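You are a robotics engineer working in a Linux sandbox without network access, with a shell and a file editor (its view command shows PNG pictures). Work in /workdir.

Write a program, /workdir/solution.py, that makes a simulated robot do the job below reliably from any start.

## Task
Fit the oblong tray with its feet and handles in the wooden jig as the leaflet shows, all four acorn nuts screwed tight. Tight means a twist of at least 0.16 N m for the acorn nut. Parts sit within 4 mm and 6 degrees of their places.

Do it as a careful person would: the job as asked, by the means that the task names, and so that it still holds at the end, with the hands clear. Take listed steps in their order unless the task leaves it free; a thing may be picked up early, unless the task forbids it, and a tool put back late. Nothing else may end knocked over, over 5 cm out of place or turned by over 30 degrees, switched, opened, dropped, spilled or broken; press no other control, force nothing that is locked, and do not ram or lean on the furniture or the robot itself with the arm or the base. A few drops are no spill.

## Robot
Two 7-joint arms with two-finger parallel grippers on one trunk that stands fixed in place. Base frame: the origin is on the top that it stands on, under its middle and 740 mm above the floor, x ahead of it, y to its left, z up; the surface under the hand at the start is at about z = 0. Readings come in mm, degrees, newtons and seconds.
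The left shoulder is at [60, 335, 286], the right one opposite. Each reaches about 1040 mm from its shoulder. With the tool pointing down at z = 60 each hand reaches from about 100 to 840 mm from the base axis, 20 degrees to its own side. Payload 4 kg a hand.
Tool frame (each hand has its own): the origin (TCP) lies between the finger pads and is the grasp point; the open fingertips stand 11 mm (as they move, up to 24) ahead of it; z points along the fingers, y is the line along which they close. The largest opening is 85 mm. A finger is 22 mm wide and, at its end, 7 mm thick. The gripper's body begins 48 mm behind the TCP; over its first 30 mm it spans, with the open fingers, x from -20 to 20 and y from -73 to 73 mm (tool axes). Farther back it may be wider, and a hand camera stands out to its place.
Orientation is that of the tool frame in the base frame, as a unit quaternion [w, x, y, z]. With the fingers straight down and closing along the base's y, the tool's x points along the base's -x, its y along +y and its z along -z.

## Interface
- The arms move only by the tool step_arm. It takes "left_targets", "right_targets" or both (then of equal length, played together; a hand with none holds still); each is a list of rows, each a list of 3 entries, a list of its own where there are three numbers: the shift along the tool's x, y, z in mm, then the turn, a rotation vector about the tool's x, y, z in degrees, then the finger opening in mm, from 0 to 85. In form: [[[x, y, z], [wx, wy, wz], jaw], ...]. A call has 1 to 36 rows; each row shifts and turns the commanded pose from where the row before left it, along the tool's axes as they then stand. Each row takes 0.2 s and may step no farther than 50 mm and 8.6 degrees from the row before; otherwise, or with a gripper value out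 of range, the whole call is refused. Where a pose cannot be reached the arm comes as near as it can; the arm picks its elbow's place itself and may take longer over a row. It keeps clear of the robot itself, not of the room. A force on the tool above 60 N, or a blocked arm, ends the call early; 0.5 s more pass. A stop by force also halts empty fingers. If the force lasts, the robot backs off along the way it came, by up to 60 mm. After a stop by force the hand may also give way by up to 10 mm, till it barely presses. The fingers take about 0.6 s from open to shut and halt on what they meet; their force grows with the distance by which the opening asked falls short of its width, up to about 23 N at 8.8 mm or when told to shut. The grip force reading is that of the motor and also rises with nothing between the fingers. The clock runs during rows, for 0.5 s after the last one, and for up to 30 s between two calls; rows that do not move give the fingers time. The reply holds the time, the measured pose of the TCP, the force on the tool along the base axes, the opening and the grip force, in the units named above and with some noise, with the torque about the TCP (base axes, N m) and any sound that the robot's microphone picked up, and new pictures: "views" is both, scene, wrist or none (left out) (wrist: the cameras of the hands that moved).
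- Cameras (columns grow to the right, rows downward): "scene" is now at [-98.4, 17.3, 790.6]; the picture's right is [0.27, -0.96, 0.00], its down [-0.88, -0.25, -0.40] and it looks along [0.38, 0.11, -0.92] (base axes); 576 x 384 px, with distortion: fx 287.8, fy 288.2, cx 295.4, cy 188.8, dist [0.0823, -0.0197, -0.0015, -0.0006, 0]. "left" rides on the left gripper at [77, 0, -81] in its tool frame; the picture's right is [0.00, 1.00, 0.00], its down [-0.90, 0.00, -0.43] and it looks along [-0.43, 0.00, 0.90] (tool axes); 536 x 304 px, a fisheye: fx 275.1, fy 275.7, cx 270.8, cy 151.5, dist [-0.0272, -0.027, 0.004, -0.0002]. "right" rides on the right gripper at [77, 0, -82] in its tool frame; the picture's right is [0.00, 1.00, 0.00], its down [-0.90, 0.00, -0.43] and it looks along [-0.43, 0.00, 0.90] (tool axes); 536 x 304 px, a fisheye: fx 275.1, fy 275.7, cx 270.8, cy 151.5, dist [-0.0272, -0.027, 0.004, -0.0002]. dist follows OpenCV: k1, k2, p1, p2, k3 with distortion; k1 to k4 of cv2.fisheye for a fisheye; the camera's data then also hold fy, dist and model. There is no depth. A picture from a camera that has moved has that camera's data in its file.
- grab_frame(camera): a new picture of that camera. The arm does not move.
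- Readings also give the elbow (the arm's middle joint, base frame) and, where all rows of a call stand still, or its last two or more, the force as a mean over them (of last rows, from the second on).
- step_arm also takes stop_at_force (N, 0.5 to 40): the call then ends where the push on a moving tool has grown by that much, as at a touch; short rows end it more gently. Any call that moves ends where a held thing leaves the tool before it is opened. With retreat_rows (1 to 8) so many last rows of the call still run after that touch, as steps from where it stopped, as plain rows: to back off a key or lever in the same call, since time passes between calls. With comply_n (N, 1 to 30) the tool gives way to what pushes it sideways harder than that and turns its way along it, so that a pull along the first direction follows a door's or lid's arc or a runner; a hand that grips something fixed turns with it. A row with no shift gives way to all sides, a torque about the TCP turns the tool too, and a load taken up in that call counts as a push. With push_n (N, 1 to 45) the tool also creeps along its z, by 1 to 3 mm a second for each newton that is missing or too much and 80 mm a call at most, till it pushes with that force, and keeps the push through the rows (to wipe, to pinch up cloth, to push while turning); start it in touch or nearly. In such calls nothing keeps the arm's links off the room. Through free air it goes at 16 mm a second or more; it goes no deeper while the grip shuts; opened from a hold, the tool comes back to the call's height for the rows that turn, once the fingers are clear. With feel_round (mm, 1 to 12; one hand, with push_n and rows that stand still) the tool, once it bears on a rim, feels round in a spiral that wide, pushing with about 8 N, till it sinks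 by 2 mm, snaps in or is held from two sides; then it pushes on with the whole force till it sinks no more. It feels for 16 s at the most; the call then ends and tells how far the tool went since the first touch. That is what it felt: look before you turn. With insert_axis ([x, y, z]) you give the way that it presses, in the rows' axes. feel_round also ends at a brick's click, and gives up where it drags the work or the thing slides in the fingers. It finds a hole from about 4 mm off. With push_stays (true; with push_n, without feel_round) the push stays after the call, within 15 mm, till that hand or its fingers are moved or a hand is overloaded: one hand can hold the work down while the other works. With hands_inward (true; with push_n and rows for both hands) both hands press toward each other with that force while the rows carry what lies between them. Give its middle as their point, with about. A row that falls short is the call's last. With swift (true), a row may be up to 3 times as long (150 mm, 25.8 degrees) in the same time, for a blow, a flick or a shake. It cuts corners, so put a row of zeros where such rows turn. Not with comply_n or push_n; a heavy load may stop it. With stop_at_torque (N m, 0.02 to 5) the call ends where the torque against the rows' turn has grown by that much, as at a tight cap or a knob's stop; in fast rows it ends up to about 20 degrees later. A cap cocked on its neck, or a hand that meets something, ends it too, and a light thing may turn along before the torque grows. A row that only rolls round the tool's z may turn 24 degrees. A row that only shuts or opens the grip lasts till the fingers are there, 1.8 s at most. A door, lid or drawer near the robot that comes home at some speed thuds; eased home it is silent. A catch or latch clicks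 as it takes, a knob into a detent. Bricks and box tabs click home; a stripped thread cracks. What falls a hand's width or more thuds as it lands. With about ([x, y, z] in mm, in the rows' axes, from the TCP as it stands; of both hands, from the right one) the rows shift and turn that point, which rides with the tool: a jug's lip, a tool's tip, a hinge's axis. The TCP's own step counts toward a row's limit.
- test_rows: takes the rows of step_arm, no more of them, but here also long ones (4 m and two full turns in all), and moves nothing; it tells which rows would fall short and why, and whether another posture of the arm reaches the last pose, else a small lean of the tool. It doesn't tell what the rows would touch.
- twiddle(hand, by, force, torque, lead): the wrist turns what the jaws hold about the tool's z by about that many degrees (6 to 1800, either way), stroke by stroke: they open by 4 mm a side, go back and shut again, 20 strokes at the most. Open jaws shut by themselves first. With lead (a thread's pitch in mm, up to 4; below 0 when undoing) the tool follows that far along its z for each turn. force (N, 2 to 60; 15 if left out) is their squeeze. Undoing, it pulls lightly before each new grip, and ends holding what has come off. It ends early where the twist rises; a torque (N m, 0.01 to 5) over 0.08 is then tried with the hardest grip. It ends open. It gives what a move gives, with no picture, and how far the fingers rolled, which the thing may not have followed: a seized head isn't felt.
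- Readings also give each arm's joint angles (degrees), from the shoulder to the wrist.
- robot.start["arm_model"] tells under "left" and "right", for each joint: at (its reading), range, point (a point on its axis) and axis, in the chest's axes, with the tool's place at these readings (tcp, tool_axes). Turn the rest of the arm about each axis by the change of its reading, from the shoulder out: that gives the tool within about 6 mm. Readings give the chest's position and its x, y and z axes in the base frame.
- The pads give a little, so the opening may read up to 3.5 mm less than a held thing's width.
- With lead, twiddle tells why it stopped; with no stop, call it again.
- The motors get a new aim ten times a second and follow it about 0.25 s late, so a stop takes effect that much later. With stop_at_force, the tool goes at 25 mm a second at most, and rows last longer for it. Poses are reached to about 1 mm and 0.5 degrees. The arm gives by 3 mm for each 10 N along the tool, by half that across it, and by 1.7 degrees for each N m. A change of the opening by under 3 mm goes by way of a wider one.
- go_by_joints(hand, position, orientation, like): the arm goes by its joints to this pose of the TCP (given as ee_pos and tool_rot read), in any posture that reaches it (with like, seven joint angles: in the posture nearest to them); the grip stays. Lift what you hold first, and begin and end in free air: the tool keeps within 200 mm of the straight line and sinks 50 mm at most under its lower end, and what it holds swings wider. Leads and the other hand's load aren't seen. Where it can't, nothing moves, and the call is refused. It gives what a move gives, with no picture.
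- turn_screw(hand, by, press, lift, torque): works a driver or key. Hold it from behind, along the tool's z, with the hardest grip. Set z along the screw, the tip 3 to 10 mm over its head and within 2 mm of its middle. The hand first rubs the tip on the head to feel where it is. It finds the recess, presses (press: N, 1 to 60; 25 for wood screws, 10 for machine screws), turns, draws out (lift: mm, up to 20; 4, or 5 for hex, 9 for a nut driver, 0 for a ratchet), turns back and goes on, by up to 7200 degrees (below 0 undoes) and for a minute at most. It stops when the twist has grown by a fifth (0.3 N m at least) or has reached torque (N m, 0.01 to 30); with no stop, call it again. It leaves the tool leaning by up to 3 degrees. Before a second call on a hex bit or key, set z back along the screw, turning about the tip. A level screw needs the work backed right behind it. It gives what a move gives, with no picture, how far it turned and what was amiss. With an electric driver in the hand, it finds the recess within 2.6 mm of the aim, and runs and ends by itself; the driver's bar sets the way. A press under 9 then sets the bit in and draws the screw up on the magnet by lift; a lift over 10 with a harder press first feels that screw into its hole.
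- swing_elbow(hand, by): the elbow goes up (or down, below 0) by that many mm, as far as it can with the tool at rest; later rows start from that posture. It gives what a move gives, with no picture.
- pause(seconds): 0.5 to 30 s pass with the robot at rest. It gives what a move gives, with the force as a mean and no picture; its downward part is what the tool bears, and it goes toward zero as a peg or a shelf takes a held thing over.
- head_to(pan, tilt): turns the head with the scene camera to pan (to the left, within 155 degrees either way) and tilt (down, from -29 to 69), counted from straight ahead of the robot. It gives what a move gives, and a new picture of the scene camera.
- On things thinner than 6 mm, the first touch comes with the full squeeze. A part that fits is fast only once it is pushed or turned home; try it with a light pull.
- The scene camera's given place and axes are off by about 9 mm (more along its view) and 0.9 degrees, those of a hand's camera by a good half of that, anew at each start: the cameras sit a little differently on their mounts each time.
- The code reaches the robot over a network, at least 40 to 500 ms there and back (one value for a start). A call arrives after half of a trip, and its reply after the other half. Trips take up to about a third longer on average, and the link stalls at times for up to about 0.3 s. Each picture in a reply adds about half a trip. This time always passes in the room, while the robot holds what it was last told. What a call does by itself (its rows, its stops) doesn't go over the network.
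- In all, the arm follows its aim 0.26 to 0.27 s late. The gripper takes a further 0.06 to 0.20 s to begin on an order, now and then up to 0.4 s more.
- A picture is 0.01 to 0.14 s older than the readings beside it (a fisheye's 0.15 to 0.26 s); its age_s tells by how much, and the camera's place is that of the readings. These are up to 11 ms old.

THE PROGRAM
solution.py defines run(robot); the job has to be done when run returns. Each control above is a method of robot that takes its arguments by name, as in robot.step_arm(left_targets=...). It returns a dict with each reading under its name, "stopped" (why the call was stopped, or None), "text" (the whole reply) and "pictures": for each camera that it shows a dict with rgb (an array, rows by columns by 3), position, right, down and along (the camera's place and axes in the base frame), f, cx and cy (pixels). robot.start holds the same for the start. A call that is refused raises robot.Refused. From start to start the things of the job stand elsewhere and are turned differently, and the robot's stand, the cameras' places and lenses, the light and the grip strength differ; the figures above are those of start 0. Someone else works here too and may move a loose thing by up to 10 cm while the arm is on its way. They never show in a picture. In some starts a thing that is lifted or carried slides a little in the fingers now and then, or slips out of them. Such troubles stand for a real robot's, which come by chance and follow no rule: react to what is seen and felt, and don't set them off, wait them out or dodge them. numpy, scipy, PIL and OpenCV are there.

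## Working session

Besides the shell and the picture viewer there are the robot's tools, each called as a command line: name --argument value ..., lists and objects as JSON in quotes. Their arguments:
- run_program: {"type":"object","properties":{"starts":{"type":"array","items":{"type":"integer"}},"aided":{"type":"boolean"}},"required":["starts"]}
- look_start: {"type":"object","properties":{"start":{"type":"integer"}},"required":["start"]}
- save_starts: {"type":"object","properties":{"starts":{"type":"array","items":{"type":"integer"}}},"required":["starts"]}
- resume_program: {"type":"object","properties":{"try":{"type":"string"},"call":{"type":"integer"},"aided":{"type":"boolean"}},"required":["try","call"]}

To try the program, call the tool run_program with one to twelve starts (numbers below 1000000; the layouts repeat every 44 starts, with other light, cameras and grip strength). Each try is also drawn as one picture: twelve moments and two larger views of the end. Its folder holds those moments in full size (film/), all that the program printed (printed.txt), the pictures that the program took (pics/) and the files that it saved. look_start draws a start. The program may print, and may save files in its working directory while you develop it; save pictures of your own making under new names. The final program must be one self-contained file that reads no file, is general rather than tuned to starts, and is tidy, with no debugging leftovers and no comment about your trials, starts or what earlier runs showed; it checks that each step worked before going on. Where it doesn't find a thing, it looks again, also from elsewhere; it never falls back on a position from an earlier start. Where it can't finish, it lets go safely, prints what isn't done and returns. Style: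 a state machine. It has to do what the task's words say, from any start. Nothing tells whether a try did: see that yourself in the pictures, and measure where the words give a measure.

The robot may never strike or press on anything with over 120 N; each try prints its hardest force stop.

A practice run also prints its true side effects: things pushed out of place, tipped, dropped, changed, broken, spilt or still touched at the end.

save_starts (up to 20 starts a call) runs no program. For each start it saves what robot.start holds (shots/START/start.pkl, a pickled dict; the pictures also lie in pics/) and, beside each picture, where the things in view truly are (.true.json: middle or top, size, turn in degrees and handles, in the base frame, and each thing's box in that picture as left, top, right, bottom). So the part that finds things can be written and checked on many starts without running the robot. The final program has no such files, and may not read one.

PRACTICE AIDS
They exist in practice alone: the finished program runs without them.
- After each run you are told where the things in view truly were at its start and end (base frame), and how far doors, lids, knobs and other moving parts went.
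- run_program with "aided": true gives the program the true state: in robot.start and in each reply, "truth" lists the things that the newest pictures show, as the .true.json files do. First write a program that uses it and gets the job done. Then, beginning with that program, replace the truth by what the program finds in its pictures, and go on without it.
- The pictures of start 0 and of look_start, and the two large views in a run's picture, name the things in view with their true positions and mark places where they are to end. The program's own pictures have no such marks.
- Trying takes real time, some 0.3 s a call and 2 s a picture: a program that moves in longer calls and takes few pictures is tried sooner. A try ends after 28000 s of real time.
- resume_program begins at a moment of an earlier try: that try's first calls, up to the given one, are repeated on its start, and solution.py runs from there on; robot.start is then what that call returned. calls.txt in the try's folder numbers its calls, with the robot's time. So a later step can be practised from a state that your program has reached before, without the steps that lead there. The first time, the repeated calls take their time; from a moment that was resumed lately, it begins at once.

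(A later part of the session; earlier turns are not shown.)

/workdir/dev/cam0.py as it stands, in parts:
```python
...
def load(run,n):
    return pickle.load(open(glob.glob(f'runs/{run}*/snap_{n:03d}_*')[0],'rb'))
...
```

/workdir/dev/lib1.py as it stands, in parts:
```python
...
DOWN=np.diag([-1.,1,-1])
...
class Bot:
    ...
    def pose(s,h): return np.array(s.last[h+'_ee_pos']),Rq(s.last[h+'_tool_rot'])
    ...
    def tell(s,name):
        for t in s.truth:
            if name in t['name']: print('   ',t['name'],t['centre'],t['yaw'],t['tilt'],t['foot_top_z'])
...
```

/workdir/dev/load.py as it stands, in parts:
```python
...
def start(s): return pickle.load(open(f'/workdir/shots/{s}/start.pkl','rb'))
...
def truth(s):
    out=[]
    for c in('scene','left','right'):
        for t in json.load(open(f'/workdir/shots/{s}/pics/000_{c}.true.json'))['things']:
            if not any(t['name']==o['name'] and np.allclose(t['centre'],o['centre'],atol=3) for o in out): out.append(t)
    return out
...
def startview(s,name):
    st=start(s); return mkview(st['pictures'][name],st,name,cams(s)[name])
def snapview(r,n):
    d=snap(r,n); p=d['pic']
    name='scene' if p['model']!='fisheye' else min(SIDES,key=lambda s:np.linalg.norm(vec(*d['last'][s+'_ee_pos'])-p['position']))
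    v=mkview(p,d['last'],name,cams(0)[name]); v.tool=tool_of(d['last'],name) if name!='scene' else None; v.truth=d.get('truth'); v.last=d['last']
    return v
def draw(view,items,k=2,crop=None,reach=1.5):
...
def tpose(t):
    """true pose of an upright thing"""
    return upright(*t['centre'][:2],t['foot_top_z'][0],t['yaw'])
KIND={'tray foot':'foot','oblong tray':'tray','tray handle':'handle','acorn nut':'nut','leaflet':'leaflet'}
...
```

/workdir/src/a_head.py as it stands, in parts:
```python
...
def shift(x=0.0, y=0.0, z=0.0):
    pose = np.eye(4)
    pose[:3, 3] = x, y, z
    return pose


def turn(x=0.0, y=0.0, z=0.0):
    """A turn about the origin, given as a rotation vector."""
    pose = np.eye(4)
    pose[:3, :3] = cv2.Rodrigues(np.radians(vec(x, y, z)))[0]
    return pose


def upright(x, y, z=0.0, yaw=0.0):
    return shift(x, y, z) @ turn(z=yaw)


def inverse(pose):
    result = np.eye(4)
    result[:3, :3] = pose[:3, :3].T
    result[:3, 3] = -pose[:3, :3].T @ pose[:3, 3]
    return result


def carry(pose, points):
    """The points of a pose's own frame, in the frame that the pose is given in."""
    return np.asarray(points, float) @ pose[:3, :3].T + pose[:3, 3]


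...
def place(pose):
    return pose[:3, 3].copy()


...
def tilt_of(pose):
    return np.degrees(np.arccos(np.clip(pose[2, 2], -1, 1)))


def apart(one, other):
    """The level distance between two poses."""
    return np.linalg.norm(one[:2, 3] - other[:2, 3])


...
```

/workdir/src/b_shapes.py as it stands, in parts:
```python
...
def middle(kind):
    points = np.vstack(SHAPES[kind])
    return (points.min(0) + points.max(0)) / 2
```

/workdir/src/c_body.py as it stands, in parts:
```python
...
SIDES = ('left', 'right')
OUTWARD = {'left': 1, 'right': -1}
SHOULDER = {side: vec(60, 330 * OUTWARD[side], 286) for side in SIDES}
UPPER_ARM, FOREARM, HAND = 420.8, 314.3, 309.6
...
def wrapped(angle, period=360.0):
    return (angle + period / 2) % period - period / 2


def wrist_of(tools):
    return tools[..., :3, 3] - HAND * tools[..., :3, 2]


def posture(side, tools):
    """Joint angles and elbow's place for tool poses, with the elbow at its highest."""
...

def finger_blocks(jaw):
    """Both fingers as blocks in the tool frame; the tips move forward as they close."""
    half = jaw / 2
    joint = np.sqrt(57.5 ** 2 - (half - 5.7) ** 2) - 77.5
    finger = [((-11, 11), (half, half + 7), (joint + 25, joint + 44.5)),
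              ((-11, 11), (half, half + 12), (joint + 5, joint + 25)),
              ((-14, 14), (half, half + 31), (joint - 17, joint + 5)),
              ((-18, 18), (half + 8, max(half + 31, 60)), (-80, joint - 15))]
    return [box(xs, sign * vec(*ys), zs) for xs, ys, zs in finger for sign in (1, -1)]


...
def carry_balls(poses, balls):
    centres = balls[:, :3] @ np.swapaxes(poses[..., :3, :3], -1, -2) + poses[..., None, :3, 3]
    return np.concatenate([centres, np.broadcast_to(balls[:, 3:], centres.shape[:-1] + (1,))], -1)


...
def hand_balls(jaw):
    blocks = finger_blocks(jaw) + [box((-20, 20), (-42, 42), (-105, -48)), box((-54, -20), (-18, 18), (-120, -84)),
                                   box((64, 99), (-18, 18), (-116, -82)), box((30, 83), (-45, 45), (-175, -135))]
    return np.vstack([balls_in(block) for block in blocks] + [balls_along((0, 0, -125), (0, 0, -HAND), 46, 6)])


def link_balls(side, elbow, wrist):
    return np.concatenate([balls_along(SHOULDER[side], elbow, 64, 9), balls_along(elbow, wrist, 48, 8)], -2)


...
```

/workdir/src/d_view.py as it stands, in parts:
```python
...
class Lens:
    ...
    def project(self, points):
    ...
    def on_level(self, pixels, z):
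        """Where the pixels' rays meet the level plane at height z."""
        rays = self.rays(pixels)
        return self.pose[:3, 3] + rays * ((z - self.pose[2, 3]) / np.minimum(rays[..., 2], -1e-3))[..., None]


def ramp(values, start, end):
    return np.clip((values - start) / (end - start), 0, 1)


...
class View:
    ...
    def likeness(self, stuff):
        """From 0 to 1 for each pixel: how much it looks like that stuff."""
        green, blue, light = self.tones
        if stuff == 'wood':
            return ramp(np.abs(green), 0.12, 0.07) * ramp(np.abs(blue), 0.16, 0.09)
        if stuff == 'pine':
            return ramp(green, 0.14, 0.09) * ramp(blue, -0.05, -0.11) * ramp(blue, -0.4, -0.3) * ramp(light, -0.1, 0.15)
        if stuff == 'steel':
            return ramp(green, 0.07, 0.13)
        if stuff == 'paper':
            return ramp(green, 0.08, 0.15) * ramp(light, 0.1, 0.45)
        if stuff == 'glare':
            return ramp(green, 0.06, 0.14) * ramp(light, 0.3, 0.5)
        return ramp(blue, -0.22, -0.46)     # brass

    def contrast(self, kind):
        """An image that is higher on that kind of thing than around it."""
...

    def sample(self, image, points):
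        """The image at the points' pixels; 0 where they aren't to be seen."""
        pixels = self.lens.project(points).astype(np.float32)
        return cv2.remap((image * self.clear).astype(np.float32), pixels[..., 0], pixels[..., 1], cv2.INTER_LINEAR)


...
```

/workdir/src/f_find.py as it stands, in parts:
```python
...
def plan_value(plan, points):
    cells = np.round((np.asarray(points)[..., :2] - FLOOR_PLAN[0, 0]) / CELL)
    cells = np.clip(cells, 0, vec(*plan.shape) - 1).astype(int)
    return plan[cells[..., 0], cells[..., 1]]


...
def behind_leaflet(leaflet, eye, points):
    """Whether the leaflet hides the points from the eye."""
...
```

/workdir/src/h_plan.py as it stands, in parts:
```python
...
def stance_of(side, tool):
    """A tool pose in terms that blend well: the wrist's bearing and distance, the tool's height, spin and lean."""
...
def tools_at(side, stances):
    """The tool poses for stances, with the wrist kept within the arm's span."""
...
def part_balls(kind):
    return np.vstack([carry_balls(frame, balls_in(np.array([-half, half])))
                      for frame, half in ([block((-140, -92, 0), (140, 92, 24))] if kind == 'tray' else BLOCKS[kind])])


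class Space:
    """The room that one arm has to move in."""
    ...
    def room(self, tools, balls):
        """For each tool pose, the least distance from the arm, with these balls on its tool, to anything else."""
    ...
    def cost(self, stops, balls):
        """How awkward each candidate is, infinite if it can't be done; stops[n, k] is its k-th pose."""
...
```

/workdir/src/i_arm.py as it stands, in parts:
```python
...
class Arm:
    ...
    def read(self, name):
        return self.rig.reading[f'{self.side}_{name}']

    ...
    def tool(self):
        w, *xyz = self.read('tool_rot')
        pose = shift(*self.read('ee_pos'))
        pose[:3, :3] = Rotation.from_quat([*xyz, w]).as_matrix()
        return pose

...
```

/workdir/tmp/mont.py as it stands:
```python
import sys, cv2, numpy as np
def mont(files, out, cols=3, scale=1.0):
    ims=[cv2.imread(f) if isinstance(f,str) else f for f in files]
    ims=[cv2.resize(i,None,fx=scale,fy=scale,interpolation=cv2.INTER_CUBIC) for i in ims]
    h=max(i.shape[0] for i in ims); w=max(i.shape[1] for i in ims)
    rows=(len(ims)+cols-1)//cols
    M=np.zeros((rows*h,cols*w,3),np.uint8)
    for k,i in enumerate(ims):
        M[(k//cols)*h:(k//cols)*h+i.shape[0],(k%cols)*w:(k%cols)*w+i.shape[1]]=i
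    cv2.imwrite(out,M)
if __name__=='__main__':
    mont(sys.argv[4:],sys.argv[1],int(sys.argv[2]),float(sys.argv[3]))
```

```bash
cd /workdir; cat > src/j_grasp.py <<'E'


# ---------------------------------------------------------------- ways to hold the parts

TIP = 24.2      # how far the nearly closed fingertips stand ahead of the TCP
PAD = 11.0      # half a pad's width
HOVER = 60.0    # how far back the hand stops to look before it grips


def pinch(frame, pitch, across, back):
    """The tool pose, closing along the frame's y, that has the frame's origin between its pads, `back` from the tips."""
    return frame @ turn(y=pitch) @ DOWN @ shift(-across, 0, back - TIP)


def pinch_down_to(frame, pitch, depth):
    """A pinch whose lowest corner lies `depth` under the frame's origin."""
    sin, cos = np.sin(np.radians(pitch)), np.cos(np.radians(pitch))
    return pinch(frame, pitch, -5 * sin, (depth - (PAD - 5 * abs(sin)) * abs(sin)) / cos)


@dataclass
class Holds:
    """The ways to hold a part: tool poses in its frame, and how poor each is."""
    tools: np.ndarray
    costs: np.ndarray
    width: float        # what the opening reads with the part held
    opening: float      # before the grip
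    release: float      # after it


@lru_cache(maxsize=None)
def holds_of(kind, lying):
    pitches = (0, 10, -10, 20, -20, 30, -30, 40, -40, 50, -50)
    if lying:
        height, across, back, sizes = {'foot': (22, 3.5, 6.5, (22.5, 42, 40)), 'nut': (17, 3.5, 6.5, (23.5, 42, 40)),
                                       'handle': (31, 7, 4, (47, 66, 64))}[kind]
        ways = [(pinch(upright(0, 0, height, yaw), pitch, across * np.sign(pitch), back), abs(abs(pitch) - 45) / 15)
                for yaw in (0, 180) for pitch in (35, -35, 45, -45, 55, -55)]
    elif kind == 'tray':
        sizes = (3.5, 14, 14)
        ways = [(pinch_down_to(turn(z=side) @ shift(x, -87.7, 6.3) @ turn(x=33) @ upright(0, 0, 11, yaw), pitch, 11),
                 (pitch / 25) ** 2 + (x / 16) ** 2)
                for side in (0, 180) for yaw in (0, 180) for x in (0, 12, -12, 24, -24) for pitch in pitches]
    elif kind == 'handle':
        sizes = (12, 36, 26)
        ways = [(pinch(upright(0, 0, 44.5, yaw), pitch, 0, TIP - 2), (pitch / 35) ** 2)
                for yaw in (90, 270) for pitch in pitches + (60, -60)]
    else:
        height, depth, sizes = {'foot': (22, 13, (22.5, 38, 36)), 'nut': (13, 10, (23.5, 38, 32))}[kind]
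        ways = [(pinch_down_to(upright(0, 0, height, yaw), pitch, depth), (pitch / 25) ** 2)
                for yaw in range(0, 360, 15) for pitch in pitches]
    return Holds(*map(np.array, zip(*ways)), *sizes)


def is_lying(part):
    return tilt_of(part.pose) > 45


def stops_round(tools, back, up):
    """For each tool pose: itself, drawn back along the fingers, and lifted."""
    return np.stack([tools, tools @ shift(z=-back / 2), tools @ shift(z=-back), shift(z=up) @ tools], 1)


def equivalents(kind, pose):
    return np.array([pose @ turn(z=yaw) for yaw in range(0, 360, SYMMETRY[kind])])


@dataclass
class Transfer:
    """A way for one arm to take a part to a goal."""
    cost: float
    side: str
    grasp: np.ndarray   # the tool's pose in the part's frame
    goal: np.ndarray


def transfers(space, part, goals, tool):
    """The ways for the space's arm, whose tool stands at `tool`, to take the part to one of the goals."""
    holds = holds_of(part.kind, is_lying(part))
    picks = part.pose @ holds.tools
    swing = Rotation.from_matrix(picks[:, :3, :3] @ tool[:3, :3].T).magnitude()
    costs = holds.costs + 0.15 * swing + space.cost(stops_round(picks, HOVER, 15), hand_balls(holds.opening))
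    found = []
    for batch in np.array_split(np.argsort(costs)[:np.count_nonzero(np.isfinite(costs))], 6):
        if len(found) < 12 and len(batch):
            places = (goals[:, None] @ holds.tools[batch]).reshape(-1, 4, 4)
            totals = costs[batch] + space.cost(stops_round(places, 35, 25), hand_balls(holds.release)).reshape(len(goals), -1)
            found += [Transfer(total.min(), space.side, holds.tools[index], goals[total.argmin()])
                      for index, total in zip(batch, totals.T) if np.isfinite(total.min())]
    return found
E
cat >> dev/load.py <<'E'
def home(side): return upright(340,330*OUTWARD[side],450,180)@DOWN
def parked(side):
    T=home(side); return np.vstack([carry_balls(T,hand_balls(40)),link_balls(side,posture(side,T)[1],wrist_of(T))])
def truebench(s,L=None):
    L=L or pickle.load(open('/workdir/dev/layouts.pkl','rb')); l=L[s]; T=truth(s)
    tray=[tpose(t) for t in T if 'oblong' in t['name']][0]
    lf=[tpose(t) for t in T if 'leaflet' in t['name']][0]
    jig=l.get('cjig')
    if jig is None: jig=shift(*(place(tray)-place(l['tray']))*(0.8,0.8,0))@l['jig']
    b=Bench(l['top'],jig,lf,l.get('cwall',l['wall']@shift(y=10)))
    b.loose=[Thing(KIND[t['name']],tpose(t)) for t in T if KIND.get(t['name']) in SEAT_HEIGHT]; b.slots=slots_of(jig)
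    return b
E
cat > tmp/f1.py <<'E'
exec(open('dev/load.py').read())
L=pickle.load(open('dev/layouts.pkl','rb'))
for s in range(30):
    b=truebench(s,L); out=[]; t0=time.time()
    for slot in b.slots:
        best=None
        for part in [p for p in b.loose if p.kind==slot.kind]:
            for side in SIDES:
                sp=Space(side,b.blocks([part]),np.vstack([TRUNK,parked(SIDES[side=='left'])]))
                goal=slot.pose@shift(z=6.3*(slot.kind=='nut'))
                for t in transfers(sp,part,equivalents(slot.kind,goal),home(side)):
                    if best is None or t.cost<best[0].cost: best=(t,part)
            if best and best[0].cost<0.6: break
        if best:
            t,part=best; b.loose.remove(part); pitch=np.degrees(np.arcsin(t.grasp[2,0]))
            out.append(f"{slot.kind[0]}{t.side[0].upper()}{t.cost:.1f}"+(f"/{pitch:.0f}" if abs(pitch)>1 else ''))
        else:
            out.append(slot.kind[0]+'--XX')
        slot.filled=True
    print(s,place(b.jig)[:2].round(),' '.join(out),[(p.kind,place(p.pose)[:2].tolist()) for p in b.loose],f'{time.time()-t0:.1f}s',flush=True)
E
python3 tmp/f1.py
```

```text
Traceback (most recent call last):
  File "/workdir/tmp/f1.py", line 11, in <module>
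    for t in transfers(sp,part,equivalents(slot.kind,goal),home(side)):
             ~~~~~~~~~^^^^^^^^^^^^^^^^^^^^^^^^^^^^^^^^^^^^^^^^^^^^^^^^
  File "/workdir/src/j_grasp.py", line 82, in transfers
    costs = holds.costs + 0.15 * swing + space.cost(stops_round(picks, HOVER, 15), hand_balls(holds.opening))
                                         ~~~~~~~~~~^^^^^^^^^^^^^^^^^^^^^^^^^^^^^^^^^^^^^^^^^^^^^^^^^^^^^^^^^^
  File "/workdir/src/h_plan.py", line 93, in cost
    costs = strain(self.side, stops).max(1)
            ~~~~~~^^^^^^^^^^^^^^^^^^
  File "/workdir/src/h_plan.py", line 53, in strain
    joints = posture(side, tools)[0]
             ~~~~~~~^^^^^^^^^^^^^
  File "/workdir/src/c_body.py", line 31, in posture
    forearm = Rotation.from_euler('ZY', np.stack([bearing, lean + bend], -1)).as_matrix()
              ~~~~~~~~~~~~~~~~~~~^^^^^^^^^^^^^^^^^^^^^^^^^^^^^^^^^^^^^^^^^^^^
  File "scipy/spatial/transform/_rotation.pyx", line 1428, in scipy.spatial.transform._rotation.Rotation.from_euler
  File "scipy/spatial/transform/_rotation.pyx", line 541, in scipy.spatial.transform._rotation._format_angles
ValueError: Expected `angles` to be at most 2-dimensional with width equal to number of axes specified, got (264, 4, 2) for shape
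```

```bash
cd /workdir; python3 - <<'E'
p='src/c_body.py'; s=open(p).read()
old=s[s.index("    forearm = Rotation.from_euler"):s.index("def finger_blocks")]
new='''
    def heading(slope):
        return np.stack([np.sin(slope) * np.cos(bearing), np.sin(slope) * np.sin(bearing), np.cos(slope)], -1)

    forearm, under = heading(lean + bend), heading(lean + bend + np.pi / 2)
    wrist = np.stack([under, np.cross(forearm, under), forearm], -2) @ tools[..., :3, :3]
    sign = OUTWARD[side]
    joints = np.stack([-sign * bearing, lean, 0 * lean, bend,
                       sign * np.arctan2(wrist[..., 1, 2], wrist[..., 0, 2]),
                       np.arccos(np.clip(wrist[..., 2, 2], -1, 1)),
                       np.pi + sign * np.arctan2(wrist[..., 2, 1], -wrist[..., 2, 0])], -1)
    return wrapped(np.degrees(joints)), SHOULDER[side] + UPPER_ARM * heading(lean)


'''
open(p,'w').write(s.replace(old,new))
E
cat > tmp/f2.py <<'E'
exec(open('dev/load.py').read())
st=start(0); M=st['arm_model']
print({k:(v if k!='joints' else len(v)) for k,v in M['left'].items()} if isinstance(M['left'],dict) else M['left'])
def fk(side,q):
    m=M[side]; T=shift(*m['tcp']); T[:3,:3]=np.array(m['tool_axes']).T
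    for j,a in list(zip(m['joints'],q))[::-1]:
        T=shift(*j['point'])@turn(*(vec(*j['axis'])*(a-j['at'])))@shift(*-vec(*j['point']))@T
    return shift(0,0,285.7)@T
rng=np.random.default_rng(0)
for side in SIDES:
    for k in range(5):
        T=upright(rng.uniform(300,600),rng.uniform(-200,200),80,rng.uniform(0,360))@turn(*rng.uniform(-35,35,2),0)@DOWN
        q=posture(side,T)[0]; s=stance_of(side,T)
        print(side,q.round(),np.round(gap(fk(side,q),T),2),s.round(),np.round(gap(tools_at(side,s[None])[0],T),3))
E
python3 tmp/f2.py; python3 tmp/f1.py
```

```text
{'at': [-0.17, 22.5, -42.72, 80.97, 15.13, 82.3, 137.7], 'range': [[-175.0, 175.0], [-126.0, 126.0], [-175.0, 175.0], [2.0, 145.0], [-175.0, 175.0], [-117.0, 117.0], [-175.0, 175.0]], 'point': [[60.0, 330.0, -128.3], [60.0, 335.4, 0.0], [140.5, 342.0, 194.4], [217.0, 337.5, 390.4], [365.7, 193.6, 364.4], [443.1, 122.8, 350.4], [443.1, 122.4, 182.9]], 'axis': [[0.0, 0.0, -1.0], [-0.003, 1.0, 0.0], [0.3826, 0.0011, 0.9239], [0.6246, 0.7366, -0.2596], [0.7324, -0.6678, -0.1326], [0.6737, 0.739, -0.0009], [0.0004, -0.0015, -1.0]], 'slides': [False, False, False, False, False, False, False], 'tcp': [443.1, 122.2, 40.9], 'tool_axes': [[-1.0, 0.0009, -0.0004], [0.0009, 1.0, -0.0015], [0.0004, -0.0015, -1.0]]}
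0 [382.  50.] fR1.5/-10 fR1.5/-10 fR1.5/-10 fR1.6/-10 tL2.2/-8 hL0.2/-10 hL0.0 nR0.4 nL0.4 nL0.4 nL0.4 [] 6.5s
1 [602.  17.] fL1.5/-10 fR1.5/-10 fR1.6/-10 fR5.3/-30 tL2.3/8 hL0.2/-10 hR2.3 nL0.4/-10 nR0.7/-10 nL0.4 nL2.1/30 [] 4.5s
2 [372.  52.] fL1.5/-10 fL1.5/-10 fL1.6/-10 fL1.8/-20 tL2.2/8 hL0.2/-10 h--XX nL0.4/-10 nR0.5/-10 nL0.4 nL0.4 [('handle', [496.0, -40.0])] 4.7s
3 [331.  51.] fR1.6/-10 fL1.5/-10 fL1.5/10 fL1.5/10 tL2.2/8 hL0.1/-10 hL0.3/10 nL0.6/-10 nR0.6/10 nL0.4 nL0.6/-10 [] 4.1s
4 [552. -29.] fR1.5/-10 fL1.5/-10 fR1.5/-10 fR1.7/-10 tL2.2/-8 hR0.2/-10 hL2.1/40 nR0.4 nR0.4 nR0.4 n--XX [('nut', [491.0, 62.0])] 6.6s
5 [542. -27.] fL1.5/-10 fR1.5/-10 fR1.6/-10 fL4.0/-20 tL2.3/8 hL0.3 hL0.1 nL0.5/-10 nR0.4 nR0.4 nR0.6/-10 [] 5.4s
6 [375. 202.] fL1.7/-10 fL1.5/-10 fL1.6/-10 fL1.6/-10 tL2.2/8 hL0.2/-10 hL0.1 nR0.5/-10 nR1.7/30 nL3.4/-30 nR5.9/50 [] 6.1s
7 [599.  17.] fL1.5/-10 fR1.5/-10 fL1.5/-10 fR1.7/-10 tR3.3/17 hR1.7/30 h--XX nL0.5/-10 nR0.6/-10 nR0.4/10 nR0.5/-10 [('handle', [671.0, -100.0])] 5.2s
8 [594.  22.] fL1.5/-10 fR1.5/-10 fR1.5/-10 fL1.5/-10 tL2.8/-17 hR0.1 hL0.1/-10 nR0.4 nL0.5/-10 nL0.5/-10 nL0.4 [] 5.5s
9 [382.  -0.] fR1.5/-10 fL1.5/-10 fR1.6/-10 fR1.7/-10 tL2.2/8 hR0.1/-10 hL0.1 nL0.6/-10 nR0.5/-10 nL0.5 nL1.6/20 [] 5.3s
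10 [460.  30.] fL1.5/-10 fR1.5/10 fL1.9/20 f--XX tL2.3/-8 hL0.3/10 hR0.2/10 nR0.5 nR0.4 nR1.8/30 nL3.2/40 [('foot', [602.0, 6.0])] 3.9s
11 [551. -26.] fL1.5/-10 fR1.5/10 fR1.5/-10 fL1.5/-10 tL2.5/-8 hR0.0 hR0.0 nL0.5/-10 nR0.6 nR0.5/-10 nL0.5/-10 [] 6.2s
12 [329.   2.] fR1.5/10 fL1.5/-10 fL1.5/-10 fR1.7/-10 tL2.3/8 hR0.1 hL0.1 nL0.5/-10 nL0.5/-10 nR0.6/-10 nL0.6 [] 4.8s
13 [601.  23.] fL1.5/-10 fR1.5/10 fR1.5/-10 fR1.5/-10 tL2.6/-17 hL0.4/-10 hL0.2/-10 nL0.5/-10 nR0.5/-10 nL0.4 nR0.4 [] 6.0s
14 [324.   2.] fR1.5/-10 fL1.5/-10 fL1.5/-10 fR2.8/-10 tL2.4/-8 hR0.0 hL0.2/10 nL0.6/-10 nR0.5/-10 nL0.4 nL1.0/-20 [] 6.3s
15 [444. -29.] fL1.5/-10 fR1.5/-10 fL1.5/-10 f--XX tL2.4 hL0.3 h--XX nR0.4/-10 nR0.4 nL0.4 nL0.4/-10 [('handle', [411.0, -150.0])] 4.4s
16 [377. 103.] fR1.5/-10 fL1.5/-10 fL1.5/-10 fL1.6/10 tL2.4/-8 hR0.3 hR0.5/-10 nL0.5/-10 nL0.6/-10 nL0.4 nR0.4 [] 5.8s
17 [277. -47.] fR1.6/-10 fL1.5/10 fL1.8/-20 fL1.8/10 tL2.5/-8 hR0.2/-10 h--XX nL0.5/10 nL0.4/-10 nR0.9/-20 nR1.0/-20 [('handle', [380.0, -183.0])] 3.3s
18 [330. 150.] fR1.5/-10 fR1.5/-10 fL1.5/-10 fR2.7/10 tL2.2/8 hR0.2/-10 hL0.3/-10 nL0.6/-10 nL0.5/-10 nR0.4 nL0.4 [] 4.0s
19 [385.  48.] fR1.5/-10 fL1.5/-10 fL1.5/-10 fL1.6/-10 tL2.2/-8 hL0.3 h--XX nL0.5/-10 nL0.5/-10 nR0.5/-10 nL0.4 [('handle', [521.0, 70.0])] 5.5s
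20 [554. -24.] fL1.5/-10 fL1.5/-10 fR1.5/-10 fL1.6/-10 tL3.6/25 hR0.0 hL0.4/20 nR0.4 nL0.4 nR0.4 nR0.5/-10 [] 4.4s
21 [541. -31.] fL1.5/-10 fL1.5/-10 fR1.5/-10 fL1.5/-10 tL3.6/25 hR0.1 h--XX nL0.4 nR0.4 nR0.5/-10 nR0.4 [('handle', [440.0, -140.0])] 4.6s
22 [283.  54.] fR1.5/-10 fR1.5/10 fL1.5/-10 fL1.5/10 tL2.2/8 hR0.1/-10 hR0.9/-30 nR0.5/-10 nL0.5/-10 nL0.4 nL0.4/10 [] 4.4s
23 [549. -29.] fR1.5/-10 fR1.5/-10 fL1.5/-10 fL1.6/-10 tL2.4/-8 hL0.1/-10 hR0.3/-10 nL0.5/-10 nL0.4/10 nL0.4 nL1.9/-20 [] 5.1s
24 [378.  55.] fR1.5/-10 fL1.5/-10 fR1.6/-10 fL2.2/10 tL2.2/8 hR0.0 hL0.2 nL0.6/-10 nL0.4 nL0.5 nR5.3/-40 [] 5.0s
25 [592.  24.] fL1.5/-10 fR1.5/-10 fR1.5/-10 fL1.7/-10 tL2.3 hL0.3/-10 hR0.2/-10 nL0.6/-10 nR0.5/-10 nR0.5/-10 nL0.5/-10 [] 5.5s
26 [382.  48.] fR1.5/-10 fL1.5/-10 fR1.6/-10 fL1.8/-20 tL2.2/8 hR0.1 hR0.2 nL0.5/-10 nR0.6/-10 nL0.6/-10 n--XX [('nut', [472.0, 128.0])] 5.8s
27 [333. 152.] fR1.5/-10 fR1.5/-10 fR1.5/-10 fR2.3/-20 tL2.4/-8 hR0.1/-10 hL0.6 nR0.5/-10 nR0.4 nL0.5/-10 nL0.5/-10 [] 5.0s
28 [380.  -2.] fR1.5/-10 fL1.5/-10 fL1.5/-10 fR2.0/-20 tL2.4/-8 hL0.1 hL1.0/-20 nR0.4 nL0.4/-10 nL0.4/10 nR0.6/-10 [] 4.6s
29 [592.  17.] fL1.5/-10 fR1.5/-10 fL1.5/-10 fR1.5/-10 tL2.7 hL0.1/-10 hL0.2 nL0.5/-10 nR0.5/-10 nR0.4 nR0.4 [] 5.8sTraceback (most recent call last):
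  File "/workdir/tmp/f2.py", line 14, in <module>
    print(side,q.round(),np.round(gap(fk(side,q),T),2),s.round(),np.round(gap(tools_at(side,s[None])[0],T),3))
                                      ~~^^^^^^^^
  File "/workdir/tmp/f2.py", line 6, in fk
    for j,a in list(zip(m['joints'],q))[::-1]:
                        ~^^^^^^^^^^
KeyError: 'joints'
```

```bash
cd /workdir; cat > tmp/f2.py <<'E'
exec(open('dev/load.py').read())
st=start(0); M=st['arm_model']
def fk(side,q):
    m=M[side]; T=shift(*m['tcp']); T[:3,:3]=np.array(m['tool_axes']).T
    for p,ax,at,a in list(zip(m['point'],m['axis'],m['at'],q))[::-1]:
        T=shift(*p)@turn(*(vec(*ax)*(a-at)))@shift(*-vec(*p))@T
    return shift(0,0,285.7)@T
rng=np.random.default_rng(0)
for side in SIDES:
    for k in range(5):
        T=upright(rng.uniform(300,600),rng.uniform(-200,200),80,rng.uniform(0,360))@turn(*rng.uniform(-35,35,2),0)@DOWN
        q=posture(side,T)[0]; s=stance_of(side,T)
        print(side,q.round(),np.round(gap(fk(side,q),T),2),s.round(),np.round(gap(tools_at(side,s[None])[0],T),3))
ims=[]
for v in [startview(2,'right'),startview(7,'left'),startview(17,'right'),startview(12,'right'),snapview(7,0),snapview(15,1),snapview(14,0),snapview(15,4)]:
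    ims.append(v.picture['rgb'][...,::-1].copy())
    e=np.dstack([v.likeness('glare'),v.likeness('brass'),v.likeness('brass')])*255; e[~v.clear]=(60,0,60); ims.append(e.astype(np.uint8))
mont(ims,'tmp/m.png',4,0.9)
E
python3 tmp/f2.py
```

```text
left [ 25.  52.   0.  85. -54.  52. 178.] [1.12 0.  ] [-25. 545.  80.  40. -34.  22.] [0. 0.]
left [  43.   61.    0.   55.   27.   81. -134.] [1.32 0.01] [-43. 650.  80. 305.   3.  30.] [0. 0.]
left [  36.   87.    0.    0.  -30.  116. -173.] [90.94  0.01] [-36. 825.  80. 345. -33.  16.] [101.2   0. ]
left [ 36.  34.   0. 110.   6.  50. -56.] [1.33 0.  ] [-36. 422.  80. 231. -14.  -5.] [0. 0.]
left [  70.   43.    0.   88.   18.   47. -143.] [1.31 0.  ] [-70. 524.  80. 311.  10.   8.] [0. 0.]
right [ 48.  53.   0.  68. -20.  56. 135.] [1.31 0.01] [ 48. 606.  80.  55.  13.  11.] [0. 0.]
right [  25.   48.    0.   78.  -15.   62. -148.] [1.3  0.01] [ 25. 567.  80. 336.  16.   2.] [0. 0.]
right [ 51.  32.   0. 132. 146.  17. -55.] [0.82 0.01] [ 51. 307.  80.  90.  30. -10.] [0. 0.]
right [ 26.  44.   0.  87. -12.  59.  15.] [1.24 0.01] [ 26. 532.  80. 172. -11.  -8.] [0. 0.]
right [  4.  49.   0.  89. -48.  54.  74.] [1.16 0.01] [  4. 527.  80. 139. -29.  23.] [0. 0.]
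```

View /workdir/tmp/m.png

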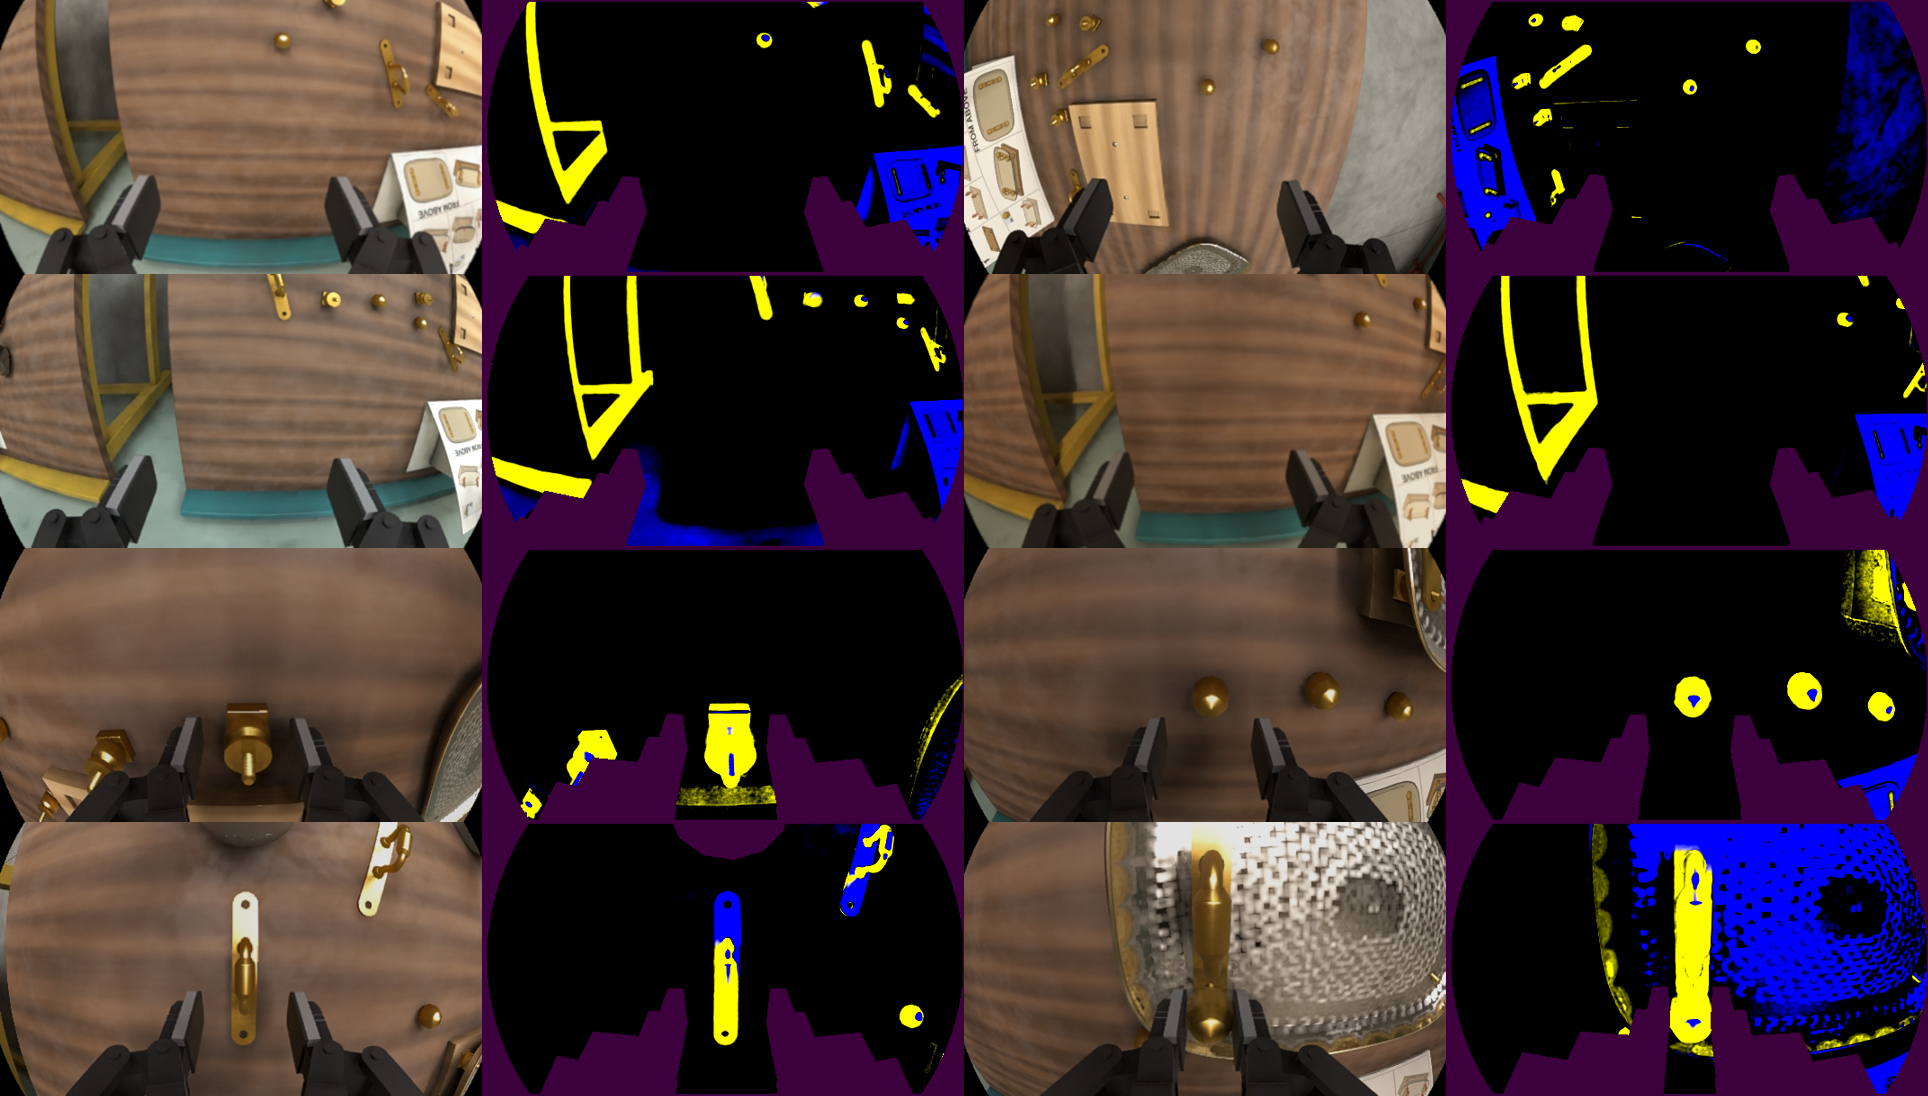

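```bash
cd /workdir; cat > src/k_spot.py <<'E'


# ---------------------------------------------------------------- spotting the small parts

def resting(kind, lying, yaw):
    """A part's pose on a level surface, with its middle over the origin."""
    slope, height = {'foot': (90, 11.4), 'nut': (88.5, 11.5), 'handle': (95.5, 10.2)}[kind] if lying else (0, 0)
    pose = upright(0, 0, height, yaw) @ turn(y=slope)
    return shift(*carry(pose, middle(kind)) * (-1, -1, 0)) @ pose


RESTS = [(kind, [resting(kind, lying, yaw) for yaw in yaws]) for kind, lying, yaws in (
    ('nut', False, (0,)), ('foot', False, (0, 30, 60)), ('handle', False, range(0, 180, 10)),
    ('nut', True, range(0, 360, 45)), ('foot', True, range(0, 360, 24)), ('handle', True, range(0, 360, 12)))]


def outline_pixels(lens, kind, pose):
    pixels = lens.project(carry(pose, np.vstack(SHAPES[kind])))
    return np.split(pixels, np.cumsum([len(piece) for piece in SHAPES[kind]])[:-1])


def paint(pieces, size):
    image = np.zeros(size, np.uint8)
    for pixels in pieces:
        cv2.fillConvexPoly(image, cv2.convexHull(np.round(pixels * 8).astype(np.int32)), 1, shift=3)
    return image


def evidence_of(view, bench):
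    """For each pixel: 1 where it shows a loose part, -1 where it doesn't, 0 where the view can't tell."""
    lens, size = view.lens, view.clear.shape
    rays = lens.rays(np.stack(np.meshgrid(np.arange(1, size[1], 3), np.arange(1, size[0], 3)), -1))

    def hits(z):
        return place(lens.pose) + rays * ((z - lens.pose[2, 3]) / np.minimum(rays[..., 2:], -1e-3))

    def grown(mask):
        return cv2.resize(cv2.dilate(mask.astype(np.uint8), np.ones((3, 3))), size[::-1], interpolation=cv2.INTER_NEAREST) > 0

    blind = (plan_value(bench.top, hits(10)) < 8) | behind_leaflet(bench.leaflet, place(lens.pose), hits(0))
    fixture = np.any([np.all(np.abs(carry(inverse(bench.jig), hits(z))[..., :2]) < JIG_HALF, -1) for z in (0, JIG_TOP)]
                     + [tray_radius(tray.pose, hits(tray.pose[2, 3] + z)) < reach
                        for tray in bench.parts('tray') for z, reach in ((0, 0.93), (23, 1.03))], 0)
    plain = 2 * view.contrast('part') - 1
    strict = np.maximum(2 * view.likeness('bare brass') - 1, view.likeness('glare') - 1)
    evidence = np.where(grown(fixture), strict, plain) * (view.clear & ~grown(blind))
    for slot in bench.slots:
        if slot.filled and slot.kind != 'tray' and (slot.kind != 'foot' or not bench.slots[4].filled):
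            evidence *= 1 - cv2.dilate(paint(outline_pixels(lens, slot.kind, slot.pose), size), np.ones((7, 7)))
    return evidence.astype(np.float32)


def agreement(evidence, lens, kind, pose):
    """How much evidence a part's silhouette covers, and what share of it can be seen."""
    covered = evidence[paint(outline_pixels(lens, kind, pose), evidence.shape) > 0]
    area = max(len(covered), 1)
    return covered.sum() - 0.1 * np.count_nonzero(covered == 0), covered.sum() / area, np.count_nonzero(covered) / area


def guesses(view, bench, evidence, blob):
    """For each kind and way of resting, the pose whose silhouette covers most of a blob's evidence."""
    lens = view.lens
    rows, columns = np.nonzero(blob)
    centre = vec(columns.mean(), rows.mean())
    zoom = 0.7 / view.sharpness(lens.on_level(centre, 15))
    corner = vec(columns.min(), rows.min()) - 100 / zoom
    size = (vec(np.ptp(columns), np.ptp(rows)) * zoom + 200).astype(int)
    own = np.where(cv2.dilate(blob.astype(np.uint8), np.ones((5, 5))) > 0, evidence, np.minimum(evidence, 0))
    patch = cv2.warpAffine(own, np.c_[np.eye(2), -corner] * zoom, tuple(size)) - 0.08
    levels = {0.0, JIG_TOP, *(tray.pose[2, 3] + TRAY_FLOOR for tray in bench.parts('tray'))}
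    for (kind, poses), level in itertools.product(RESTS, levels):
        height = level + carry(poses[0], middle(kind))[2]
        spot = lens.on_level(centre, height)
        if level not in bench.level(spot + box((-12, 12), (-12, 12), (0,))):
            continue
        found = []
        for pose in poses:
            pieces = [pixels * zoom for pixels in outline_pixels(lens, kind, shift(*spot[:2], level) @ pose)]
            low, high = np.vstack(pieces).min(0), np.vstack(pieces).max(0)
            template = paint([pixels - low for pixels in pieces], np.minimum(high - low + 2, size)[::-1].astype(int))
            _, gain, _, where = cv2.minMaxLoc(cv2.matchTemplate(patch, template.astype(np.float32), cv2.TM_CCORR))
            found.append((gain, centre + corner + (where - low) / zoom, pose))
        gain, pixel, pose = max(found, key=lambda guess: guess[0])
        yield gain, kind, shift(*lens.on_level(pixel, height)[:2], level) @ pose


@dataclass
class Sighting:
    kind: str
    pose: np.ndarray
    quality: float      # from about 0.2 for a glimpse to over 1 for a close look


def identify(view, bench, evidence, blob):
    """The part that explains most of a blob, or None."""
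    options = sorted(guesses(view, bench, evidence, blob), key=lambda guess: -guess[0])
    best, most = None, 0
    for gain, kind, pose in options[:3]:
        if gain > max(40, 0.7 * options[0][0]):
            sharpness = view.sharpness(place(pose))
            found = fit(kind, pose, [view], FLAT * (1, 1, 1, 1, 1, 3), (2 + 3 * sharpness, 3, 2, 1.5))
            gain, purity, seen = agreement(evidence, view.lens, kind, found.pose)
            gain *= (1 + 0.3 * found.match) * (1 if tilt_of(pose) < 45 else 0.92)
            rests = abs(bench.level(carry(found.pose, middle(kind))) - np.min(carry(pose, SHAPES[kind][0])[:, 2])) < 5
            if gain > most and rests and purity > 0.4 * seen and found.match > 0.4:
                best, most = Sighting(kind, found.pose, sharpness * found.match * min(seen, found.seen)), gain
    return best


def spot(view, bench, evidence, wanted):
    """The parts that the view shows at points for which wanted(point) holds."""
    evidence, sightings = evidence.copy(), []
    open_blobs = cv2.morphologyEx((evidence > 0).astype(np.uint8), cv2.MORPH_CLOSE, np.ones((3, 3)))
    for _ in range(30):
        count, labels, statistics, centres = cv2.connectedComponentsWithStats(open_blobs)
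        points = view.lens.on_level(centres[1:], 15) if count > 1 else []
        areas = [area / view.sharpness(point) ** 2 * wanted(point) for area, point in zip(statistics[1:, 4], points)]
        if max(areas, default=0) < 130:
            break
        blob = labels == 1 + np.argmax(areas)
        sighting = identify(view, bench, evidence, blob)
        if sighting:
            sightings.append(sighting)
            explained = cv2.dilate(paint(outline_pixels(view.lens, sighting.kind, sighting.pose), blob.shape), np.ones((3, 3)))
            evidence[explained > 0] = 0
            blob = explained > 0 if np.any(blob & (explained > 0)) else blob
        open_blobs[blob] = 0
        if sighting and view.lens.fisheye:
            open_blobs = cv2.morphologyEx(open_blobs, cv2.MORPH_OPEN, np.ones((2, 2)))
    return sightings


def notice(view, bench, wanted):
    """Brings the bench's loose small parts up to date with a view."""
    evidence = evidence_of(view, bench)
    for part in [part for part in bench.loose if part.kind != 'tray' and wanted(place(part.pose))]:
        _, purity, seen = agreement(evidence, view.lens, part.kind, part.pose)
        pixel = view.lens.project(carry(part.pose, middle(part.kind)))
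        if seen > 0.6 and purity < -0.5 * seen and np.all((pixel > 8) & (pixel < vec(*evidence.shape[::-1]) - 8)):
            bench.loose.remove(part)
    for sighting in spot(view, bench, evidence, wanted):
        rivals = [part for part in bench.loose if part.kind != 'tray' and overlap(part, sighting)]
        if all(sighting.quality > min(0.7, part.quality) for part in rivals):
            kept = min(rivals, key=lambda part: apart(part.pose, sighting.pose), default=Thing(sighting.kind, sighting.pose))
            kept.kind, kept.pose, kept.quality = sighting.kind, sighting.pose, sighting.quality
            bench.loose = [part for part in bench.loose if part not in rivals] + [kept]


def overlap(one, other):
    """Whether two sightings claim the same room."""
    centres = [carry_balls(part.pose, part_balls(part.kind))[:, :2] for part in (one, other)]
    return cdist(*centres).min() < 9
E
python3 - <<'E'
import re
p='/workdir/src/d_view.py'; s=open(p).read()
s=s.replace("""        return ramp(blue, -0.22, -0.46)     # brass
""","""        if stuff == 'bare brass':
            return ramp(blue, -0.38, -0.58)
        return ramp(blue, -0.22, -0.46)     # brass
""")
s=s.replace("""    def sample(self, image, points):""","""    def sharpness(self, point):
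        \"\"\"Pixels for each mm at that point.\"\"\"
        return self.lens.focal[0] / np.linalg.norm(point - place(self.lens.pose))

    def sample(self, image, points):""")
open(p,'w').write(s)
p='/workdir/src/g_bench.py'; s=open(p).read()
s=s.replace("""    tries: int = 0      # how often picking it up has failed
""","""    quality: float = 0.0    # how well it has been seen
    tries: int = 0          # how often picking it up has failed
""")
open(p,'w').write(s)
E
cat > tmp/s1.py <<'E'
exec(open('dev/load.py').read())
L=pickle.load(open('dev/layouts.pkl','rb'))
import sys
ims=[]
for s in range(int(sys.argv[1]),int(sys.argv[2])):
  tb=truebench(s,L); l=L[s]
  for name in sys.argv[3:]:
    b=Bench(l['top'],l['jig'],l['leaflet'],l['wall']) if name=='scene' else Bench(l['top'],tb.jig,tb.leaflet,l['wall'])
    b.loose=[Thing('tray',l['tray'])] if name=='scene' else [p for p in tb.loose if p.kind=='tray']
    v=startview(s,name); t0=time.time(); ev=evidence_of(v,b)
    S=spot(v,b,ev,lambda p:name=='scene' or v.sharpness(p)>0.5); out=[]
    for g in S:
        c=carry(g.pose,middle(g.kind)); t=min([p for p in tb.loose if p.kind!='tray'],key=lambda p:np.linalg.norm(place(p.pose)[:2]-c[:2])); d=np.linalg.norm(place(t.pose)[:2]-c[:2])
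        ok=t.kind==g.kind and not is_lying(g) and d<45
        out.append(f"{g.kind[0]}{'L' if is_lying(g) else ''}{g.quality:.2f}"+('' if ok else f'[{t.kind[0]} {d:.0f}]'))
    print(s,name,len(S),' '.join(out),f'{time.time()-t0:.1f}s',flush=True)
    ims.append(draw(v,[(g.kind,g.pose) for g in S],2,reach=0))
mont(ims[:6],'tmp/m.png',2,0.85)
E
python3 tmp/s1.py 0 12 scene left right
```

```text
0 scene 6 h0.23 h0.28 n0.26[f 3] n0.21[f 3] n0.23[f 5] n0.28[f 6] 0.9s
0 left 1 n0.48[f 6] 0.3s
0 right 5 f0.52 f0.60 n0.42 n0.51 n0.61 0.4s
1 scene 8 h0.07[h 452] fL0.15[h 49] nL0.04[n 279] n0.05[h 274] n0.18[f 26] n0.19[f 21] n0.28[f 15] n0.14[f 17] 1.9s
1 left 6 h0.40 f0.57 n0.36[f 5] n0.67 hL0.09[f 32] n0.71 0.8s
1 right 7 h0.51 h0.30 f0.46 f0.39 nL0.52[f 4] n0.60 n0.53 0.8s
2 scene 7 h0.17 fL0.16[h 36] n0.22[f 18] nL0.14[h 30] n0.12[f 12] n0.17[f 12] n0.23[f 7] 1.2s
2 left 3 h0.45 h0.72 n0.48 0.3s
2 right 2 h0.37 h0.43 0.4s
3 scene 4 h0.23 nL0.19[f 12] n0.18[f 14] n0.21[f 14] 0.9s
3 left 4 h0.54 h0.34 nL0.65[f 2] n0.65 0.4s
3 right 3 h0.24 h0.34 f0.53 0.3s
4 scene 6 h0.23 h0.18 n0.27[f 16] nL0.19[f 16] nL0.19[f 16] n0.12[f 13] 1.3s
4 left 5 h0.37 f0.54 n0.66 n0.69 n0.72 0.7s
4 right 5 h0.68 f0.23 n0.57 n0.52 n0.57 0.6s
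5 scene 4 h0.16 h0.23 n0.25[f 8] nL0.17[f 6] 1.0s
5 left 4 nL0.29[f 4] nL0.40[f 4] n0.66 n0.53 0.6s
5 right 1 n0.49 0.1s
6 scene 7 h0.25 h0.15 h0.06[f 197] n0.28[f 13] n0.21[f 14] n0.30[f 12] n0.29[f 10] 1.3s
6 left 1 h0.44 0.3s
6 right 3 h0.48 h0.70 n0.66 0.3s
7 scene 5 h0.20 n0.28[f 14] f0.25 n0.24[f 15] nL0.21[f 8] 1.0s
7 left 6 h0.58 fL0.24[h 44] f0.47 f0.50 f0.56 n0.54 0.9s
7 right 6 h0.55 h0.41 f0.54 f0.57 f0.58 n0.31 0.7s
8 scene 5 h0.24 nL0.22[f 20] n0.20[f 32] n0.20[f 32] nL0.22[f 21] 1.1s
8 left 5 h0.36 hL0.26[h 30] f0.49 f0.63 n0.62 0.6s
8 right 5 h0.50 f0.42 f0.45 h0.21 n0.54 0.5s
9 scene 5 h0.16 n0.15[f 19] n0.18[f 25] n0.16[f 21] n0.20[f 22] 1.1s
9 left 4 h0.38 f0.47 n0.61 n0.56 0.5s
9 right 3 h0.42 f0.51 n0.79[f 7] 0.6s
10 scene 4 n0.12[h 26] n0.18[f 26] n0.15[f 20] nL0.03[n 378] 1.2s
10 left 5 h0.45 f0.46 f0.50 nL0.26[n 14] n0.70 0.5s
10 right 2 f0.47 n0.39 0.2s
11 scene 2 n0.25[f 9] n0.18[f 9] 1.0s
11 left 4 h0.26 f0.52 f0.53 n0.59 0.6s
11 right 3 h0.55 f0.41 n0.56 0.3s
```

```bash
cd /workdir; python3 - <<'E'
p='/workdir/src/k_spot.py'; s=open(p).read()
s=s.replace("""    plain = 2 * view.contrast('part') - 1
""","""    plain = 2 * np.maximum(view.contrast('part'), view.likeness('speck') * (not lens.fisheye)) - 1
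""")
s=s.replace("if max(areas, default=0) < 130:","if max(areas, default=0) < 110:")
open(p,'w').write(s)
p='/workdir/src/d_view.py'; s=open(p).read()
s=s.replace("""        if stuff == 'bare brass':""","""        if stuff == 'speck':
            return ramp(np.hypot(np.maximum(green, 0), np.minimum(blue, 0)), 0.1, 0.26)
        if stuff == 'bare brass':""")
open(p,'w').write(s)
E
python3 tmp/s1.py 0 14 scene
```

```text
0 scene 10 h0.23 h0.29 f0.23 f0.27 n0.25 f0.24 f0.24 n0.23 n0.23 n0.27 2.0s
1 scene 12 h0.21 h0.16 h0.07[h 452] nL0.04[n 279] n0.19 f0.19 nL0.18[f 28] n0.19[f 21] f0.22 n0.06[h 281] nL0.19[n 18] n0.22 2.1s
2 scene 10 h0.16 h0.16 f0.15 f0.19 nL0.25[f 16] n0.17 f0.12 n0.18 n0.18 n0.21 1.1s
3 scene 7 h0.16 h0.23 f0.24 f0.24 f0.24 f0.17 n0.19 1.7s
4 scene 7 h0.23 h0.18 f0.19 f0.21 f0.17 n0.23 n0.12[f 13] 1.6s
5 scene 6 h0.23 h0.16 f0.20 f0.19 n0.25[f 8] n0.23 1.5s
6 scene 10 h0.26 h0.16 f0.11[f 184] f0.23 f0.27 f0.28 f0.24 fL0.08[f 157] n0.24 n0.20 1.6s
7 scene 9 h0.20 h0.18 f0.25 f0.25 f0.22 f0.25 n0.24 nL0.22[n 10] n0.26 1.1s
8 scene 8 h0.17 h0.24 f0.23 f0.26 n0.22 nL0.18[f 22] f0.21 n0.25 1.3s
9 scene 8 h0.15 h0.16 h0.13[f 23] f0.11 f0.18 n0.16 n0.14 n0.14 1.5s
10 scene 7 h0.16 f0.15 fL0.21[f 35] f0.21 n0.14 nL0.22[n 23] nL0.03[n 378] 1.2s
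11 scene 10 h0.18 h0.23 f0.23 f0.18 f0.17 f0.23 n0.22 n0.23 n0.25 n0.23 1.3s
12 scene 9 h0.17 h0.19 fL0.18[f 4] f0.18 f0.17 n0.14 n0.12 n0.18 n0.11[f 4] 1.2s
13 scene 10 h0.22 h0.21 f0.20 f0.22 f0.26 f0.20 n0.20 n0.24 n0.24 n0.27 1.0s
```

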